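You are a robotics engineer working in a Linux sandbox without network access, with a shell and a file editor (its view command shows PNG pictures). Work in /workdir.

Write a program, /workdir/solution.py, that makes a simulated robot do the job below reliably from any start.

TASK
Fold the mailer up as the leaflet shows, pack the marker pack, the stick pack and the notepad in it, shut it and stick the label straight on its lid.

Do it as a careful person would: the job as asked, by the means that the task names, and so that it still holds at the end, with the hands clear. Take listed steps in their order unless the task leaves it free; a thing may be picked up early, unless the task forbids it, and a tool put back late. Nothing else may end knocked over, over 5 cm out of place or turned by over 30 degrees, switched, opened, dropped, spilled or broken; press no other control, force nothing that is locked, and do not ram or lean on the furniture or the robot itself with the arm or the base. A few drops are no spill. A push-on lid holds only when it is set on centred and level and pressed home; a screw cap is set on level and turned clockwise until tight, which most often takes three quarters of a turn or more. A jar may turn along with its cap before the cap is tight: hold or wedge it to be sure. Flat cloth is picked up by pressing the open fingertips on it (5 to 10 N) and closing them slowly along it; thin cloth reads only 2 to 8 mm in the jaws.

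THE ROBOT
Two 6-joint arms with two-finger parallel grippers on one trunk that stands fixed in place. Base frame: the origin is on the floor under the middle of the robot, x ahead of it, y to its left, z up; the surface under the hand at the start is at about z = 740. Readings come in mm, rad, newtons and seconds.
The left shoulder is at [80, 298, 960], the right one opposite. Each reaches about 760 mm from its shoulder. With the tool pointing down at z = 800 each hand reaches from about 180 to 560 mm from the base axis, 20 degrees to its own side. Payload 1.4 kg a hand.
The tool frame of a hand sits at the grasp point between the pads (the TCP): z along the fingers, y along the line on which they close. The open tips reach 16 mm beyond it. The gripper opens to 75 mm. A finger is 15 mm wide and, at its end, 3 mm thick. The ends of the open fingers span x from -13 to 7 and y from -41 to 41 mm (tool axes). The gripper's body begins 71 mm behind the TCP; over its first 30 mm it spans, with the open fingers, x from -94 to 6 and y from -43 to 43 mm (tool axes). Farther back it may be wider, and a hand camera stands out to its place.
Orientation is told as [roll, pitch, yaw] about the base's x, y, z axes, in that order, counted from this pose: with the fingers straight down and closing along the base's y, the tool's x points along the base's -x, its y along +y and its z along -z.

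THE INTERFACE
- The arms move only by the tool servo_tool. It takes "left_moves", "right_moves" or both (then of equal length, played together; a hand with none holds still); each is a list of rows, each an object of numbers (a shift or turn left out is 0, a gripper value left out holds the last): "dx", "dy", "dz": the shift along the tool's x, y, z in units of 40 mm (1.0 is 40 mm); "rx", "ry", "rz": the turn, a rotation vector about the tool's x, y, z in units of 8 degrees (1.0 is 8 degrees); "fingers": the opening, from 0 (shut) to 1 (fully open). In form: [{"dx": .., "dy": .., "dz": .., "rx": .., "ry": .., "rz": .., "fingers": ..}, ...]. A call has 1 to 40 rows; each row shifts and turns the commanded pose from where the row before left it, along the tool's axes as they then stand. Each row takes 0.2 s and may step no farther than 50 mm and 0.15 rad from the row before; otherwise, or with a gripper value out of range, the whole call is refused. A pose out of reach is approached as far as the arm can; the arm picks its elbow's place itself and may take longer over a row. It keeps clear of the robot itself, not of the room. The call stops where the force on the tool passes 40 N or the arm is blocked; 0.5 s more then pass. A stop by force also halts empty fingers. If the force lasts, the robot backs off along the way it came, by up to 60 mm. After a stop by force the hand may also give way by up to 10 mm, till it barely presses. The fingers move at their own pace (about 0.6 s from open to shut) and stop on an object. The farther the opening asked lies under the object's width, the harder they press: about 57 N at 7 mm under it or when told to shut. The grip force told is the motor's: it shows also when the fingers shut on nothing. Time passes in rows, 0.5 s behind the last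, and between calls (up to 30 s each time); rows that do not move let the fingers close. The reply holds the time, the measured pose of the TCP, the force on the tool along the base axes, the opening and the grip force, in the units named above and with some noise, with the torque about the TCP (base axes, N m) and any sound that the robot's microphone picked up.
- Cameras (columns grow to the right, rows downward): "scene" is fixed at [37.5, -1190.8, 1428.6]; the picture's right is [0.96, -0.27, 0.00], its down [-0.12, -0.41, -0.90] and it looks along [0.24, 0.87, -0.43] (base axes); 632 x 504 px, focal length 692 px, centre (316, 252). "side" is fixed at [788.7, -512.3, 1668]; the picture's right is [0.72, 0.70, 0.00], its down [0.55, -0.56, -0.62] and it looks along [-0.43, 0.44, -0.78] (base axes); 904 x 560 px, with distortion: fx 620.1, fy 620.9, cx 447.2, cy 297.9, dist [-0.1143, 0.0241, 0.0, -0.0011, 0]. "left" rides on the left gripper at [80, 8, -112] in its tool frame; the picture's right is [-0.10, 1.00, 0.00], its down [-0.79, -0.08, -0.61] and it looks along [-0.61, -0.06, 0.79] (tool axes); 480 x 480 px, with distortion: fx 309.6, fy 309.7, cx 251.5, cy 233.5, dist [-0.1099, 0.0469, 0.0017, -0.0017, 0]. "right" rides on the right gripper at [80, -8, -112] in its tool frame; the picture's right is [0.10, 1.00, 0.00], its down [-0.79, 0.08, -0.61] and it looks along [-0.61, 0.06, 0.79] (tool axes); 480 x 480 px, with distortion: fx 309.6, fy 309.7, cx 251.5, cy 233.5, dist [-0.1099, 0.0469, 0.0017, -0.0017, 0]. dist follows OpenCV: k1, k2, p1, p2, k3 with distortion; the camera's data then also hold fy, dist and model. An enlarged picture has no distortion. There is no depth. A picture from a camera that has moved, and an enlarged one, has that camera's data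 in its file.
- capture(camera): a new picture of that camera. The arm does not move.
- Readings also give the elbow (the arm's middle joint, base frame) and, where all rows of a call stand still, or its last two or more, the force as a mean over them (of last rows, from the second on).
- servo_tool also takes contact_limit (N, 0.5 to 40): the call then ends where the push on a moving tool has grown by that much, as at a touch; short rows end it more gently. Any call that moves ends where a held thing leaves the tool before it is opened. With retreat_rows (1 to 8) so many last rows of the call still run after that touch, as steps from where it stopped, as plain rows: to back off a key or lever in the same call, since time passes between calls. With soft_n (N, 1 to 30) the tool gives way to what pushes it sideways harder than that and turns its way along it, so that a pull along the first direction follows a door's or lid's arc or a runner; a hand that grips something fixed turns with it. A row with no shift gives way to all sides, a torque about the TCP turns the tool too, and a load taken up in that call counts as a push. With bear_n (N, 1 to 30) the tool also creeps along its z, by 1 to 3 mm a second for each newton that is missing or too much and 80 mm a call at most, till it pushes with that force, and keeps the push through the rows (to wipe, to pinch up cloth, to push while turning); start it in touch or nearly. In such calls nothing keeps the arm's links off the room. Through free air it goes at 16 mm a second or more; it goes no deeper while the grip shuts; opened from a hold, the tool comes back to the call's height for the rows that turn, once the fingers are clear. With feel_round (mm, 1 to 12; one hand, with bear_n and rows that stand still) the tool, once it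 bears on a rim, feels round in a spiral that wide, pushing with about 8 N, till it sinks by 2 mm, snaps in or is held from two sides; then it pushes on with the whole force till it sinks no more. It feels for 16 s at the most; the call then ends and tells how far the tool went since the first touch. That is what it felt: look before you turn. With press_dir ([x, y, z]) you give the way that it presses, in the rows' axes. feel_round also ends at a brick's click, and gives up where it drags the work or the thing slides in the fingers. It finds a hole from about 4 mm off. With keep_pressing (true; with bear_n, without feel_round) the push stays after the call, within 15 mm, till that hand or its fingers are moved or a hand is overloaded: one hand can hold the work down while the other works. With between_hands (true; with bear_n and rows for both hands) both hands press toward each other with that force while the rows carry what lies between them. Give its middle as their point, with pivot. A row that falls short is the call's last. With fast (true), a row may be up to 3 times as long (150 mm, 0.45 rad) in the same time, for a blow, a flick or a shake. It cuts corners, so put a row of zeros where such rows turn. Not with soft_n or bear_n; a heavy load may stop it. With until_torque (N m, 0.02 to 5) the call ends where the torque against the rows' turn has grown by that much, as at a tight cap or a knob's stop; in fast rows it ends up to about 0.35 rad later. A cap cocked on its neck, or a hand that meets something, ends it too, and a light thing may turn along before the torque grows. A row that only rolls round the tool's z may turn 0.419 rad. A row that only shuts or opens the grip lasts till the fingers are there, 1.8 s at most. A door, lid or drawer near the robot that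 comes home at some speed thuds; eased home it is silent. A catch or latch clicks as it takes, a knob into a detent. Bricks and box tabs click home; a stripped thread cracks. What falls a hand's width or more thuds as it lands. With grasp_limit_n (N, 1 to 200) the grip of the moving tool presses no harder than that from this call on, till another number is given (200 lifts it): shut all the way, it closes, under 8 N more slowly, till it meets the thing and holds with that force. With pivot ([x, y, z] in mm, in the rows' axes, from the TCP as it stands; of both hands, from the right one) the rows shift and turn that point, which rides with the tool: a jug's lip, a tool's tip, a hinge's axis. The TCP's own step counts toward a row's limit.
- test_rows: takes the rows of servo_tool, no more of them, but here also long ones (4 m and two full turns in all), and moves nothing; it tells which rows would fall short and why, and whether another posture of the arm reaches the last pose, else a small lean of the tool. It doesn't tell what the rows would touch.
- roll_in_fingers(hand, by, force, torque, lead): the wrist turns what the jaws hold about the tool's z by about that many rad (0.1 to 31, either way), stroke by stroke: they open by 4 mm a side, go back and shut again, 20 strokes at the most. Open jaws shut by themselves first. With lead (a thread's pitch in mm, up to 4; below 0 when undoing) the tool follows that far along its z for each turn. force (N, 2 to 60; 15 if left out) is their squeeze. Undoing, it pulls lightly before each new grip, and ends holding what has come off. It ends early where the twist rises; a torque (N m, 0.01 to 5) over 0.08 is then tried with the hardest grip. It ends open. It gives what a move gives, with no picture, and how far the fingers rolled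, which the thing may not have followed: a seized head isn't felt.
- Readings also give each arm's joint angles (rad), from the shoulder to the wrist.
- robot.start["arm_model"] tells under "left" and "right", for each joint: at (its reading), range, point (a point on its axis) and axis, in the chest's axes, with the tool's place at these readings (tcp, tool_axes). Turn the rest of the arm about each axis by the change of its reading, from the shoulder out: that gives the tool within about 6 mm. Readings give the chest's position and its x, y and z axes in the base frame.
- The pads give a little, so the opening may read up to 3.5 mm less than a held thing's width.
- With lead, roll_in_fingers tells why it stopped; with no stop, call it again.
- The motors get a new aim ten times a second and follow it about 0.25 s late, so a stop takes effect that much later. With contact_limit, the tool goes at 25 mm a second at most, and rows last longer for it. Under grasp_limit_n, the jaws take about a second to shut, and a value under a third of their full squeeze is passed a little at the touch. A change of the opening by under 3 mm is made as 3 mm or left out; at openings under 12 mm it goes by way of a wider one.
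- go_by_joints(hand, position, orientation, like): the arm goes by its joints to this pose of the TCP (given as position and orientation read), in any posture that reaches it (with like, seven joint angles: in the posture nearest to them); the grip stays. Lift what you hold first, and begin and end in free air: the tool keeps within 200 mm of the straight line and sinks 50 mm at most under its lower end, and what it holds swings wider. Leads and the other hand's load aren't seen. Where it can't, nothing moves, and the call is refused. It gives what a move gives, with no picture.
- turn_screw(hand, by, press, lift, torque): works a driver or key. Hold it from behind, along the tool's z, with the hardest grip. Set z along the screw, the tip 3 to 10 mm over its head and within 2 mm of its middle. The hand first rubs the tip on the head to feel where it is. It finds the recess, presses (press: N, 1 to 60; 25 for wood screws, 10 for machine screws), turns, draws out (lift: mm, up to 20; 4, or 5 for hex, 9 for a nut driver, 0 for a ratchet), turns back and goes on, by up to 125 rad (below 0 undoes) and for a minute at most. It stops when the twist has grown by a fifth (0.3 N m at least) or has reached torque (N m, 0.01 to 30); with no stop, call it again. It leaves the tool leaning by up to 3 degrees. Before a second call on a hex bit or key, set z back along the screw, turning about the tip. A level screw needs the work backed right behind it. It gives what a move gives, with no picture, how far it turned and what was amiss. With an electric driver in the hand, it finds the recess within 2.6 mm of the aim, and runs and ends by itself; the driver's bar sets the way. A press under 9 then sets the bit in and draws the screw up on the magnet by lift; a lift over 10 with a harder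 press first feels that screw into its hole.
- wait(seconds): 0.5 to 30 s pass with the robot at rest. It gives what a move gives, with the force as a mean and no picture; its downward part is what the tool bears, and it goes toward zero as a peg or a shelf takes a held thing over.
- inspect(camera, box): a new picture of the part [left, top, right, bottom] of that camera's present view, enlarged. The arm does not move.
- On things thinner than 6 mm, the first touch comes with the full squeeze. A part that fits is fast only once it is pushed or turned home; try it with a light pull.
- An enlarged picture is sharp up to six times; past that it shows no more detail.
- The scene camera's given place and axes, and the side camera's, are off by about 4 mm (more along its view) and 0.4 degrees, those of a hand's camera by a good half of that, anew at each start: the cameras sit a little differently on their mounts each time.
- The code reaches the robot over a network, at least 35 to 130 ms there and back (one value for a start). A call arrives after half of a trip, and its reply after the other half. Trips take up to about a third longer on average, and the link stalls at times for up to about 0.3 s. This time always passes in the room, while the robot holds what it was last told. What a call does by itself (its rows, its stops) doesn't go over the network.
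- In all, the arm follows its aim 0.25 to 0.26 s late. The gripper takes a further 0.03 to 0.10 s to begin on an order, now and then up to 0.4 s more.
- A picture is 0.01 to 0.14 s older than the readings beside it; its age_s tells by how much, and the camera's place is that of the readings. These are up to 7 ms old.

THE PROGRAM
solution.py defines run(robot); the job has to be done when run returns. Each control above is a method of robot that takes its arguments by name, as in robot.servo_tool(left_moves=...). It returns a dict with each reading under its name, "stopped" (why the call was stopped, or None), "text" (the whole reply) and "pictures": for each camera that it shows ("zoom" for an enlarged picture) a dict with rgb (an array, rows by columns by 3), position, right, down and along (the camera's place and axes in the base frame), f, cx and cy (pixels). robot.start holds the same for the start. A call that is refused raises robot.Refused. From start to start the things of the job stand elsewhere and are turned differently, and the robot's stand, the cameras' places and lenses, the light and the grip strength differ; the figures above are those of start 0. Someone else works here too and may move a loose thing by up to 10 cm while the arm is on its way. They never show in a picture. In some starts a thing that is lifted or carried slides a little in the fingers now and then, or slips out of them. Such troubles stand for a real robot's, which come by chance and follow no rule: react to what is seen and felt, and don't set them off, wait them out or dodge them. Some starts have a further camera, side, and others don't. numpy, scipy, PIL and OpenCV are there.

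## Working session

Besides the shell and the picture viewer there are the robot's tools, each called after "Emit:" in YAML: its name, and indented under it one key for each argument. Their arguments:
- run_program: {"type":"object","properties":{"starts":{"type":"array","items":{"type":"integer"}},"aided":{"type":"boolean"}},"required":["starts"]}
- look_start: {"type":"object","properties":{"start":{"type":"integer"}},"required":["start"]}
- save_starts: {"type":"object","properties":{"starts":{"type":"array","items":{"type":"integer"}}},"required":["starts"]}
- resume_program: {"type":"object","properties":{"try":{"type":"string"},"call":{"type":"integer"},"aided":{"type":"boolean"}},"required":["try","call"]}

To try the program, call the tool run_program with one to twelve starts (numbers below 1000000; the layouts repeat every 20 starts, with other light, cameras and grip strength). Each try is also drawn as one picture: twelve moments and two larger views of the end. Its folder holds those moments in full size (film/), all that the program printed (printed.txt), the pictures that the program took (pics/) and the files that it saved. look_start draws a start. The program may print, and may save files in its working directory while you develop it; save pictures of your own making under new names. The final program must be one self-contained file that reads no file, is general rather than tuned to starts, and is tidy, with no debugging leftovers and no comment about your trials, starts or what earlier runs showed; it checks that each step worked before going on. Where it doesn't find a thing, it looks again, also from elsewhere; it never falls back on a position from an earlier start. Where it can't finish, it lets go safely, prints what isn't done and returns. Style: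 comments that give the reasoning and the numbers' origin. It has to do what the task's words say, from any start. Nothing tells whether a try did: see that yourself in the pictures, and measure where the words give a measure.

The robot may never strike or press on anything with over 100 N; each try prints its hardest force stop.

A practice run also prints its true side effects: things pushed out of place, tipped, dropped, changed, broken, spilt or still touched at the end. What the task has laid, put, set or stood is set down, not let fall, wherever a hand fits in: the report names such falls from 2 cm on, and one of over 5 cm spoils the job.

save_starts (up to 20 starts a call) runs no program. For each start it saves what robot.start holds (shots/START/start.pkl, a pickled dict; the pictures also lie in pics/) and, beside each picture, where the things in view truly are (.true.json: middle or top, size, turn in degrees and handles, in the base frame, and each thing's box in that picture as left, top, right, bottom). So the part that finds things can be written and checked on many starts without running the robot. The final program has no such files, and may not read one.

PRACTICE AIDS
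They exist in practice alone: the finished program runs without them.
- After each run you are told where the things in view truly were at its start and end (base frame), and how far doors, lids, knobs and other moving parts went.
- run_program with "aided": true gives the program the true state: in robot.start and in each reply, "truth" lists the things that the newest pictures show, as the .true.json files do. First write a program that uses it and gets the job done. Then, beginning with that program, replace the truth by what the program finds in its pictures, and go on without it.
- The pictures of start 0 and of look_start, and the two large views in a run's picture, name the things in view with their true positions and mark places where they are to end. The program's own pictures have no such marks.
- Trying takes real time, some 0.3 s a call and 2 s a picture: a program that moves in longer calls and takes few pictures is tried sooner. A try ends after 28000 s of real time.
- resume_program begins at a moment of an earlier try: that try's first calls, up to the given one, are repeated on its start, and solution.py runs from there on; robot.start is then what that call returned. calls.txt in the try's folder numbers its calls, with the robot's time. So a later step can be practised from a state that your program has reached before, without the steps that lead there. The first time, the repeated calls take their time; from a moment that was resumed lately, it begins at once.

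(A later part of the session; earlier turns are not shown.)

```bash
cd /workdir && wc -l src/*.py && cat src/f_work.py
```

```text
   330 src/a_geo.py
   232 src/b_motion.py
   144 src/c_room.py
   256 src/d_eye.py
   395 src/d_find.py
   129 src/dev.py
   188 src/e_paths.py
   271 src/f_work.py
   185 src/g_pack.py
   228 src/h_tray.py
   125 src/i_lid.py
   224 src/j_label.py
    46 src/k_main.py
  2753 total


# ------------------------------------------------ what the hands do again and again

class Worker:
    def __init__(self, rig, room, eyes):
        self.rig, self.room, self.eyes = rig, room, eyes
        self.holding = room.holding

    @property
    def box(self):
        return self.room.box

    def look(self, expected=None):
        """Measures the mailer's place anew, and those folds that may have changed."""
        self.eyes.track(expected or {})

    def achieve(self, what, done, attempt, tries=4):
        """Repeats an attempt, which is told how many have failed, till it has worked."""
        for failed in range(tries):
            if done():
                return
            attempt(failed)
        if not done():
            raise Unfinished(f'could not {what}')

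    def press(self, aims, force):
        """Brings fingertips that stand over the card down on it with this force. The height is
        known to about 5 mm and an arm gives 1 mm for 2.5 N, so that goes in steps."""
        self.rig.move({side: aim.but(-3 * Z) for side, aim in aims.items()}, step=15)
        for _ in range(2):
            self.rig.move({side: aim.but(push=-force * Z) for side, aim in aims.items()}, step=15)
            aims = {side: aim.but(np.clip((self.rig.arms[side].force[2] - force) / 2.5, -4, 4) * Z)
                    for side, aim in aims.items()}
        self.holding |= {side: aim.but(push=-force * Z) for side, aim in aims.items()}

    def bear(self, side, aim, force, tries=6):
        """Goes on down from an aim, 2 mm at most a step, till the hand bears with this force."""
        arm = self.rig.arms[side]
        for share in np.minimum(1, -aim.push[2] / force + np.arange(1, tries + 1) / 3):
            aim = aim.but(np.clip((arm.force[2] + aim.push[2]) / 4, -2, 2) * Z, push=-share * force * Z)
            self.rig.go(side, aim, step=6)
        return aim

    def reach(self, side, aim, **options):
        """Takes a hand to where its work begins, and the other one, if idle, out of the way."""
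        if self.room.clearance(side, [aim], touching=0) < -12 and self.rig.arms[side].reaches([aim]):
            raise Unfinished(f'the {side} hand has no room')
        if not self.room.travel(side, aim, apart=120, **options):
            raise Unfinished(f'the {side} hand was held up')

    def fingertip(self, side, tracks, work=(), push=-20 * Z, leans=(20, 38)):
        """Aims for the shut fingers along one of these lists of points, the earlier the better, leaning
        away from the aims `work` of the other hand; and the room that they have."""
        other = self.rig.arms[OTHER[side]].sweep(work)

        def aims(index, lean, way, camera):
            return [Aim(point, turn(vec(sin(way), -cos(way), 0), lean) @ turn(Z, camera) @ DOWN) for point in tracks[index]]

        @functools.cache
        def room(choice):
            return self.room.clearance(side, [aim.but(push=push) for aim in aims(*choice)], [self.box], other)

        def worth(choice):      # 25 mm are room enough; an upright hand presses more steadily
            return min(room(choice), 25) - abs(choice[1]) / 10 - 6 * choice[0]

        ways = [(0, 0), *itertools.product(leans, range(0, 360, 45))]
        choice = max(((index, *way, camera) for index in range(len(tracks)) for way in ways for camera in range(-90, 91, 45)), key=worth)
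        for _ in range(2):
            index, lean, way, camera = choice
            choice = max(((index, lean + a, way + b, camera + c) for a in (0, -6, 6) for b in (0, -16, 16) for c in (0, -16, 16)), key=worth)
        return aims(*choice), room(choice)

    def hold(self, side, spots, work, force=24, brace=0 * Z):
        """Presses the flat card on the table, where the hand has room to push sideways by `brace` too."""
        (aim,), _ = self.fingertip(side, [[self.box.at(*spot, CARD)] for spot in spots], work, brace - force * Z)
        self.reach(side, aim.but(25 * Z))
        self.press({side: aim}, force)

    def let_go(self, *sides):
        aims = {side: self.holding.pop(side).but(push=0 * Z) for side in sides}
        if aims:
            self.rig.move({side: [aim.but(4 * Z), aim.but(30 * Z)] for side, aim in aims.items()}, step=20)

    def pinch(self, side, aim, gap, force, by=45):
        """Takes a standing panel between the jaws and tells if it is there: card reads 2 to 3 mm."""
        self.reach(side, aim.but(-by * aim.rot[:, 2], gap=gap))
        self.rig.go(side, aim.but(gap=gap), step=20)
        self.rig.go(side, aim, grasp_limit_n=force)
        self.rig.wait(1)
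        self.holding[side] = aim
        return self.rig.arms[side].gap > 1

    def withdraw(self, side, gap=30, by=45):
        """Takes the push off and opens the jaws, so that they take nothing along, and draws them out."""
        aim = self.rig.arms[side].aim.but(push=0 * Z)
        self.holding.pop(side, None)
        self.rig.go(side, aim, aim.but(gap=gap), grasp_limit_n=200)
        self.rig.go(side, aim.but(-by * aim.rot[:, 2], gap=gap), step=20)

    def stand_clear(self):
        """Lets go of everything, and takes both hands out to their sides."""
        for side in list(self.holding):
            self.withdraw(side, max(26, self.rig.arms[side].aim.gap))
        for side in [*OTHER, 'left']:       # the right one may have stood in the left one's way
            if np.linalg.norm(self.rig.arms[side].here().at - self.room.park(side).at) > 30:
                self.room.travel(side, self.room.park(side), apart=0)


# ------------------------------------------------------------ sliding the mailer


def footprint(box):
    """Points around each panel, as seen from above."""
    return np.vstack([hull + share * (np.roll(hull, 1, 0) - hull) for hull in box.hulls() for share in (0, 0.25, 0.5, 0.75)])


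def pose_of(box):
    return vec(box.x, box.y, box.yaw)


class Mover(Worker):
    best_place = vec(385, 15, -90)      # the middle of where both arms reach all the work

    def free_map(self):
        """How far each cell is from clutter, the robot's column and the things."""
        column = np.linalg.norm(MAP[..., :2], axis=-1) - 90
        return np.min([self.room.clutter, column] + [thing.flat_gap(MAP) for thing in self.room.things.values()], axis=0)

    def tracks(self, poses):
        """Where the mailer's footprint lies at each of these poses."""
        x, y, _ = self.box.local(footprint(self.box)).T
        c, s = cos(poses[:, 2:]), sin(poses[:, 2:])
        return np.stack([poses[:, :1] + c * x - s * y, poses[:, 1:2] + s * x + c * y], -1)

    def place_for(self, paths, most=800):
        """The place near to the best one where the mailer lies free, its base on the table, and the
        hands have 12 mm of room for paths(box). All is reckoned as a cost in mm of distance, and lack
        of room costs `most` at worst. No fingertip finds a footing where the table ends just
        before the front wall's edge."""
        room, free = self.room, self.free_map()
        poses = self.best_place + np.array(list(itertools.product(range(-75, 46, 10), range(-75, 241, 15), range(-35, 29, 7))))
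        cost = np.linalg.norm((poses - self.best_place) * (2, 1, 5), axis=1) + 0.6 * np.maximum(35 - on_map(free, self.tracks(poses)).min(1), 0) ** 2
        cost += 20 * np.maximum(room.edge + 80 + 100 * abs(cos(poses[:, 2])) - poses[:, 0], 0)
        if self.box.folds['front'] < 30:
            cost += 100 * (abs(poses[:, 0] - 129 - room.edge - 5) < 20)
        best = cost.min() + most, cost.argmin()
        for index in np.argsort(cost):
            if cost[index] < best[0]:
                gap = self.room_for(paths, Mailer(*poses[index], self.box.folds), 12 - np.sqrt((best[0] - cost[index]) / 2))
                best = min(best, (cost[index] + 2 * max(12 - gap, 0) ** 2, index))
        return Mailer(*poses[best[1]], self.box.folds)

    def room_for(self, paths, box, floor=0):
        """The hands' least room on paths(box); the count ends early once it is under the floor."""
        least = np.inf
        for side, aims in paths(box).items():
            if least > floor:
                least = min(least, self.room.clearance(side, aims, floor=floor))
        return least

    def route(self, goal):
        """Poses from the mailer's present one to the goal: by way of one of many chance places for
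        turning, either way round, whichever keeps clear and on the table and is short."""
        chance, free, start = np.random.default_rng(0), self.free_map(), pose_of(self.box)
        shares, found = np.linspace(0, 1, 13)[:, None], []
        for spread in [0] + [70] * 400:
            end = vec(goal.x, goal.y, start[2] + wrap(goal.yaw - start[2]))
            end[2] -= 360 * np.sign(end[2] - start[2]) * (spread > 0 and chance.random() < 0.25)
            first, second = (start + share * (end - start) + chance.normal(0, spread, 3) * (1, 1, 0.2) for share in (1 / 3, 2 / 3))
            poses = np.vstack([a + shares[1:] * (b - a) for a, b in ((start, first), (first, second), (second, end))])
            tracks = self.tracks(np.vstack([start, poses]))
            middle = tracks.mean(1)
            crowding = np.maximum(25 - on_map(free, tracks).min(1), 0) + np.maximum(0, [self.room.edge + 110 - middle[:, 0], middle[:, 0] - 540]).sum(0)
            found.append((np.linalg.norm(np.diff(tracks, axis=0), axis=2).mean(1).sum() + 10 * crowding.max() + 2 * crowding.sum(), poses))
        return min(found, key=lambda own: own[0])[1]

    def grip_for(self, poses, force=10):
        """Paths for a fingertip of each hand, on card that lies flat on the table all the way and
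        well apart, so that they steer the mailer's turn."""
        box, room = self.box, self.room
        grid = np.array(list(itertools.product(range(-220, 221, 22), range(-110, 300, 22))), float)
        flat = [PANELS[name][3] for name, (rot, shift) in box.frames().items() if rot[2, 2] > 0.998 and box.local(shift)[2] < 8]
        around = [grid + step for step in vec((18, 18), (18, -18), (-18, 18), (-18, -18))]
        spots = grid[np.all([np.any([outline_distance(own, outline) == 0 for outline in flat], 0) for own in around], 0)]
        tracks = np.array([[Mailer(*pose).at(*spot, CARD) for pose in poses] for spot in spots])
        tracks = tracks[tracks[..., 0].min(1) > room.edge + 25]
        apart = (tracks[:, None, :, 1] - tracks[None, :, :, 1]).min(2)
        ease = lambda y: -np.maximum(np.linalg.norm(tracks[..., :2] - (60, y), axis=2).max(1) - 400, 0) - abs(tracks[..., 0] - 380).max(1) / 4
        worth = np.minimum(apart, 240) + ease(300)[:, None] + ease(-300)[None]
        boxes = [Mailer(*pose, box.folds) for pose in poses]
        for rank in np.argsort(-worth, axis=None)[:240:4]:
            for pitch, lean, swing in ((12, 0, 0), (0, 0, 60), (0, 18, 0), (25, 22, 0)):
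                paths = {side: [Aim(at, turn(X, lean * SIGN[side]) @ turn(Y, -pitch) @ turn(Z, swing * SIGN[side]) @ DOWN, box=own,
                                    push=-force * Z + 0.3 * force * way / max(np.linalg.norm(way), 1))
                                for at, way, own in zip(tracks[index], np.diff(tracks[index], axis=0, prepend=tracks[index, :1]), boxes)]
                         for side, index in zip(('left', 'right'), np.unravel_index(rank, worth.shape))}
                if all(room.clearance(side, [path[i]], other=self.rig.arms[OTHER[side]].sweep([paths[OTHER[side]][i]])) > 8
                       for i in (0, -1, len(poses) // 2) for side, path in paths.items()):
                    return paths
        return None

    def stroke(self, paths):
        """Slides the mailer under the fingertips. The soft wrists trail, so at the end they are sent
        on by what they read to be short."""
        rig, firsts = self.rig, {side: path[0].but(push=0 * Z) for side, path in paths.items()}
        for side, aim in firsts.items():
            if not self.room.travel(side, aim.but(25 * Z)):
                raise Unfinished(f'the {side} hand was held up')
        self.press(firsts, -paths['left'][0].push[2])
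        ends = {side: rig.arms[side].here().at + path[-1].at - path[0].at for side, path in paths.items()}
        going = rig.move({side: [aim.but(self.holding[side].at - path[0].at) for aim in path[1:]] for side, path in paths.items()}, step=20)
        for _ in range(2 * going):
            rig.move({side: rig.arms[side].aim.but(np.clip(end - rig.arms[side].here().at, -15, 15) * (1, 1, 0))
                      for side, end in ends.items()}, step=10)
        self.holding |= {side: rig.arms[side].here().but(gap=0) for side in paths}
        self.let_go(*paths)

    def lies_at(self, goal, within):
        return np.hypot(goal.x - self.box.x, goal.y - self.box.y) < within and abs(wrap(goal.yaw - self.box.yaw)) < 0.3 * within

    def drag_to(self, goal, within=10):
        """The fingertips slip as well, so the mailer follows them only part of the way."""
        share, weights = 0.75, vec(1, 1, 3)     # a degree counts as 3 mm
        for _ in range(12):
            if self.lies_at(goal, within):
                return
            start = pose_of(self.box)
            changes = np.vstack([0 * start, self.route(goal) - start])
            length = np.linalg.norm(np.diff(changes, axis=0) * weights, axis=1).cumsum()
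            for most in (150, 90, 50):
                part = changes[np.linspace(0, min(np.searchsorted(length, most) + 1, len(length)), 7).round().astype(int)]
                paths = self.grip_for(start + part / share)
                if paths:
                    self.stroke(paths)
                    break
            else:
                return
            self.room.box = self.box.moved(dict(zip(POSE, part[-1])))
            self.look()
            meant, gone = part[-1] * weights, (pose_of(self.box) - start) * weights
            gone[2] = wrap(gone[2] / 3) * 3
            share = np.clip(share * (1 + gone @ meant / (meant @ meant)) / 2, 0.5, 1)

    def lead_to(self, goal, within):
        """Once the front wall stands, one hand leads the mailer by it, borne up a little so that it slides easily.
        It goes as much of the way as it has room for, and then takes a new grip."""
        for _ in range(6):
            if self.lies_at(goal, within):
                return
            boxes = [Mailer(*pose, self.box.folds) for pose in np.vstack([pose_of(self.box), self.route(goal)])[::4]]
            for count in (10, 7, 4, 2):
                ways = {side: self.room.best(side, list(zip(*[wall_grips(box, side) for box in boxes[:count]])), enough=8) for side in OTHER}
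                side = max(ways, key=lambda side: ways[side][1])
                if ways[side][1] > 0:
                    break
            if ways[side][1] < -8:
                return
            path = [aim.but(gap=-10) for aim in ways[side][0]]
            if self.pinch(side, path[0], 26, 40):
                self.room.make_way(side, path, 60)
                self.rig.go(side, *[aim.but(3 * Z) for aim in path], path[-1], step=12, degrees=3)
                self.room.box = boxes[count - 1]
            self.withdraw(side, 26)
            self.look()

    def make_room(self, paths):
        """Slides the mailer to a better place if the hands lack reach or room for paths(box)."""
        for within in (10, 6):
            if self.room_for(paths, self.box) < 2:
                (self.lead_to if self.box.folds['front'] > 70 else self.drag_to)(self.place_for(paths), within)
```

```bash
cd /workdir && cat src/g_pack.py src/k_main.py
```

```text
# ------------------------------------------------------------------ the packs

# Each pack's place in the tray: y of its middle, height of its foot, and the tool's lean away from
# the lid. The notepad lies on the other two and ends 20 mm under the lid.
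STOWAGE = {'marker pack': (32, 3, 19), 'stick pack': (-21, 3, 3), 'notepad': (2, 24, 13)}
GRIP_DEPTH = 12        # of the fingertips under a pack's top


class HemmedIn(Unfinished):
    """A pack can be neither gripped nor nudged."""


class Packer(Mover):
    def grips(self, side, thing):
        """Aims that take a pack across its width, as far as the hand has room for them. The jaws open as
        wide as they can with their tips 8 mm from the neighbours."""
        tips = lambda gap: np.array([thing.at(x, y * gap / 2) for x in (-12, 0, 12) for y in (-1, 1)])
        gaps = [gap for gap in np.linspace(75, thing.size[1] + 16, 4) if all(own.flat_gap(tips(gap)).min() > 8 for own in self.room.things.values())]
        grips = [Aim(thing.at(0, 0, thing.size[2] - GRIP_DEPTH), thing.axes @ turn(Z, yaw) @ turn(Y, pitch) @ DOWN, gap)
                 for gap in gaps[:1] for pitch in (0, 20, -20, 35, -35) for yaw in (0, 180)]
        return [grip for grip in grips if self.room.clearance(side, [grip, grip.but(70 * Z)], [self.box], floor=5) > 5]

    def best_carry(self, side, name, places):
        """The grip and the place to let go with the most room, or None where no grip has any.
        places(thing, grip) gives the choices for the latter."""
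        room, thing = self.room, self.room.things[name]
        with room.without(name):
            plans = [[grip, place, place.but(90 * Z)] for grip in self.grips(side, thing) for place in places(thing, grip)]
            plan, gap = room.best(side, plans, [self.box], enough=20) if plans else (None, -np.inf)
        return plan[:2] if gap > -15 else None

    def shift_for(self, side, thing):
        """The shortest shift over free table after which the jaws can get at a pack, even if it goes
        20 mm less far or 10 mm farther; None if there is none."""
        free = np.min([self.free_map(), self.apart_from(pose_of(self.box)[None]), self.room.green], axis=0)
        inward, now = unit(vec(400 - thing.x, -330 * SIGN[side] - thing.y, 0)), on_map(free, thing.rim).min()
        slid = lambda shift: thing.moved(dict(x=shift[0], y=shift[1]))
        for far, angle in itertools.product((50, 80, 110, 140), sorted(range(-180, 180, 20), key=abs)):
            way = turn(Z, angle) @ inward
            if (all(on_map(free, thing.rim + own * way).min() >= min(15, now - 5 + own / 5) for own in range(10, far + 11, 10))
                    and all(self.grips(side, slid(own * way)) for own in (far - 20, far + 10))):
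                return far * way
        return None

    def nudge(self, side, name):
        """Slides a pack that the jaws cannot get at, with the fingertips on its top."""
        room, thing = self.room, self.room.things[name]
        with room.without(name):
            top, shift = thing.at(0, 0, thing.size[2]), self.shift_for(side, thing)
            if shift is None:
                raise HemmedIn(f'the {name} is hemmed in')
            (start, end), _ = self.fingertip(side, [[top, top + shift]], push=-5 * Z, leans=(20, 38, 52))
        self.reach(side, start.but(35 * Z))
        floor = self.rig.touch(side, start.but(15 * Z), 28)
        if floor:
            self.rig.go(side, floor.but(push=-5 * Z), end.but(floor.at - start.at, push=-5 * Z + 2 * unit(shift)), step=15)
            room.things[name] = thing.moved(dict(x=shift[0], y=shift[1]))
        self.rig.go(side, self.rig.arms[side].here().but(40 * Z, gap=0), step=15)

    def apart_from(self, poses):
        """How far each cell is from the mailer at any of these poses."""
        mask = np.ones(MAP.shape[:2], np.uint8)
        for pose in poses:
            for hull in Mailer(*pose, self.box.folds).hulls():
                cv2.fillConvexPoly(mask, cv2.convexHull(np.int32((hull[:, 1::-1] - MAP[0, 0, 1::-1]) / CELL + 0.5)), 0)
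        return CELL * ndimage.distance_transform_edt(mask)

    def over_pack(self, side, name, places):
        """Brings the hand over a pack, till that is seen to lie where the hand is about to go. Gives the
        grip and the place."""
        for _ in range(7):
            thing, plan = self.room.things[name], self.best_carry(side, name, places)
            if not plan:
                self.nudge(side, name)
                self.eyes.find_pack(name, side)
                continue
            self.reach(side, plan[0].but(70 * Z))
            seen = self.eyes.find_pack(name, side, from_here=True)
            if np.linalg.norm(seen.at(0, 0) - thing.at(0, 0)) < 25 and abs(wrap(2 * (seen.yaw - thing.yaw))) < 30:
                plan = self.best_carry(side, name, places)
                if plan:
                    return plan
        raise Unfinished(f'could not get at the {name}')

    def hand_for(self, name):
        return 'left' if self.room.things[name].y > -60 else 'right'

    def carry(self, name, places):
        """Takes a pack and sets it down at one of the places. Tells whether it got there."""
        rig, room = self.rig, self.room
        side = self.hand_for(name)
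        arm, (grip, place) = rig.arms[side], self.over_pack(side, name, places)
        self.reach(side, grip.but(35 * Z))
        thing = room.things.pop(name)
        _, width, height = thing.size
        # Far from the blank the hand's height is known to 10 mm only, so the tips feel for the table.
        floor = rig.touch(side, grip.but(4 * Z), 24)
        if floor and floor.at[2] > TABLE + height - 4:      # a finger stands on a pack
            rig.go(side, grip.but(70 * Z), step=20)
            room.things[name] = thing
            return False
        taken = (floor or grip.but(-12 * Z)).but((height - GRIP_DEPTH - 2) * Z)
        rig.go(side, taken, step=10)
        rig.go(side, taken.but(gap=-10), grasp_limit_n=12)       # light cartons: no harder than this
        rig.wait(1)
        still_held = lambda: abs(arm.gap - width) < 6
        lattice = [thing.at(x, y, height / 2) for x in np.linspace(-1, 1, 7) * (thing.size[0] / 2 - 8) for y in (10 - width / 2, width / 2 - 10)]
        arm.load = np.c_[(lattice - grip.tcp) @ grip.rot, np.full(14, 14)]
        shut = lambda aim, rise=0: aim.but(rise * Z, gap=-10)
        bring = lambda aim: room.travel(side, shut(aim, 90 if aim.box else 35), carrying=True, step=25) and still_held()
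        arrived = still_held() and rig.go(side, shut(taken, 35), step=15, carrying=True) and still_held() and bring(place)
        if not arrived and still_held():        # held up on the way, it goes back
            place = taken
            bring(place)
        if still_held():
            rig.go(side, shut(place, 16), step=15, carrying=True)
            rig.touch(side, shut(place, 10), 20, 5)
        arm.load, room.things[name], aim = arm.load[:0], thing, arm.aim.but(gap=min(75, max(arm.gap, width) + 7))
        rig.go(side, aim, grasp_limit_n=200)
        rig.go(side, aim.but(-80 * aim.rot[:, 2]), step=20)
        return arrived

    def set_aside(self, name, apart):
        """Sets a pack down on free table, if it lies where the map `apart` is below 0."""
        room = self.room
        for _ in range(3):
            thing = room.things[name]
            if on_map(apart, thing.rim).min() >= 0:
                return
            with room.without(name):
                free = np.min([apart - 12, self.free_map() - 35, room.green - 10], axis=0)
            spots = [Block(x, y, yaw, thing.size) for x in range(230, 600, 20) for y in range(150, 620, 20) for yaw in range(0, 180, 30)]
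            spot = min(spots, key=lambda own: 10 * max(0, -on_map(free, own.rim).min()) + np.hypot(own.x - 380, own.y - 400) / 2
                       + np.hypot(own.x - thing.x, own.y - thing.y) / 4 + abs(wrap(2 * (own.yaw - thing.yaw))) / 6)
            if self.carry(name, lambda thing, grip: [Aim(spot.at(*thing.local(grip.at)), spot.axes @ turn(Z, yaw) @ thing.axes.T @ grip.rot, grip.gap)
                                                     for yaw in (0, 180)]):
                room.things[name] = spot
            self.eyes.find_pack(name, self.hand_for(name))

    def lay_out(self):
        """Brings the blank to where it is folded, its lid pointing away from the robot. The packs are to
        keep off its way there, and farther off that place; it has to make do with those that cannot be moved."""
        with self.room.without(*PACKS):
            goal = self.place_for(tray_paths, most=120)
            poses = np.vstack([pose_of(self.box), self.route(goal)])
        way = poses[np.linalg.norm((poses - poses[0]) * (1, 1, 3), axis=1) > 10]
        for name in sorted(PACKS, key=lambda name: self.room.things[name].x):
            with contextlib.suppress(HemmedIn):
                self.set_aside(name, np.minimum(self.apart_from(np.vstack([way, poses[-1]])) - 15, self.apart_from(poses[-1:]) - 55))
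        self.look()
        self.drag_to(self.place_for(tray_paths, most=120))

    def clear_around(self, name):
        """Sets the neighbours of a pack aside, if it can be neither gripped nor nudged."""
        room, side, thing = self.room, self.hand_for(name), self.room.things[name]
        with room.without(name):
            if self.grips(side, thing) or self.shift_for(side, thing) is not None:
                return
            others = [other for other in PACKS if other in room.things]
        for other in others:
            with contextlib.suppress(HemmedIn):
                self.set_aside(other, np.minimum(self.apart_from(pose_of(self.box)[None]) - 55, thing.flat_gap(MAP) - 130))

    def pack(self, name):
        y, z, lean = STOWAGE[name]

        def places(thing, grip):
            box, (length, width, height) = self.box, thing.size
            return [Aim(box.at(0, y, z + height - GRIP_DEPTH + abs(sin(lean)) * width / 2), box.axes @ turn(X, lean) @ turn(Z, yaw) @ thing.axes.T @ grip.rot,
                        width + 7, box=box) for yaw in (0, 180)]

        def attempt(failed):
            self.clear_around(name)
            carried = self.carry(name, places)
            self.look()
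            if self.eyes.in_tray(name, z):
                del self.room.things[name]
            elif not self.eyes.seek_pack(name, 'left'):
                if not carried:
                    raise Unfinished(f'the {name} is out of sight')
                del self.room.things[name]      # it was let go in the tray and lies nowhere else

        self.achieve(f'pack the {name}', lambda: name not in self.room.things, attempt)


# -------------------------------------------------------------- the whole job

def job(*team):
    """The steps in the leaflet's order. Each of them can be taken up again from where it broke off."""
    folder, packer, closer, shutter, labeller = (kind(*team) for kind in (Folder, Packer, Closer, Shutter, Labeller))
    step = functools.partial
    return {
        'find the things': team[2].survey,
        'lay the blank out': packer.lay_out,
        'raise the front wall': folder.front_wall,
        **{f'turn the {side} front ear in': step(folder.front_ear, sign) for sign, side in HAND.items()},
        **{f'turn the {side} back ear in': step(folder.back_ear, sign) for sign, side in HAND.items()},
        **{f'lift the {side} side flap': step(folder.side_flap, sign) for sign, side in HAND.items()},
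        'raise the back wall and roll the side walls in': folder.walls,
        **{f'pack the {name}': step(packer.pack, name) for name in PACKS},
        **{f'fold the {side} wing': step(closer.wing, sign) for sign, side in HAND.items()},
        'shut the lid': lambda: shutter.tuck_in(labeller.needs(shutter.best_place)),
        'lay the label on the lid': labeller.stick,
        'press the label down': labeller.smooth,
        'check the mailer': labeller.check}


def see_through(step, worker, tries=3):
    """Where a step breaks off, the hands let go, the mailer is measured anew, and the step is taken up again."""
    for failed in range(tries):
        try:
            if failed and worker.box:
                worker.look({name: angle for name, angle in worker.box.folds.items() if angle % 90})
            step()
            return True
        except (Unfinished, worker.rig.robot.Refused) as why:
            print('Broke off:', why)
            worker.stand_clear()
    return False


def run(robot):
    rig = Rig(robot)
    room = Room(rig)
    team = rig, room, Eyes(rig, room)
    worker, steps = Worker(*team), job(*team)
    left = list(itertools.dropwhile(lambda name: see_through(steps[name], worker), steps))
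    worker.stand_clear()
    print('Not done: ' + '; '.join(left) if left else 'The mailer is folded, packed, shut and labelled.')
```

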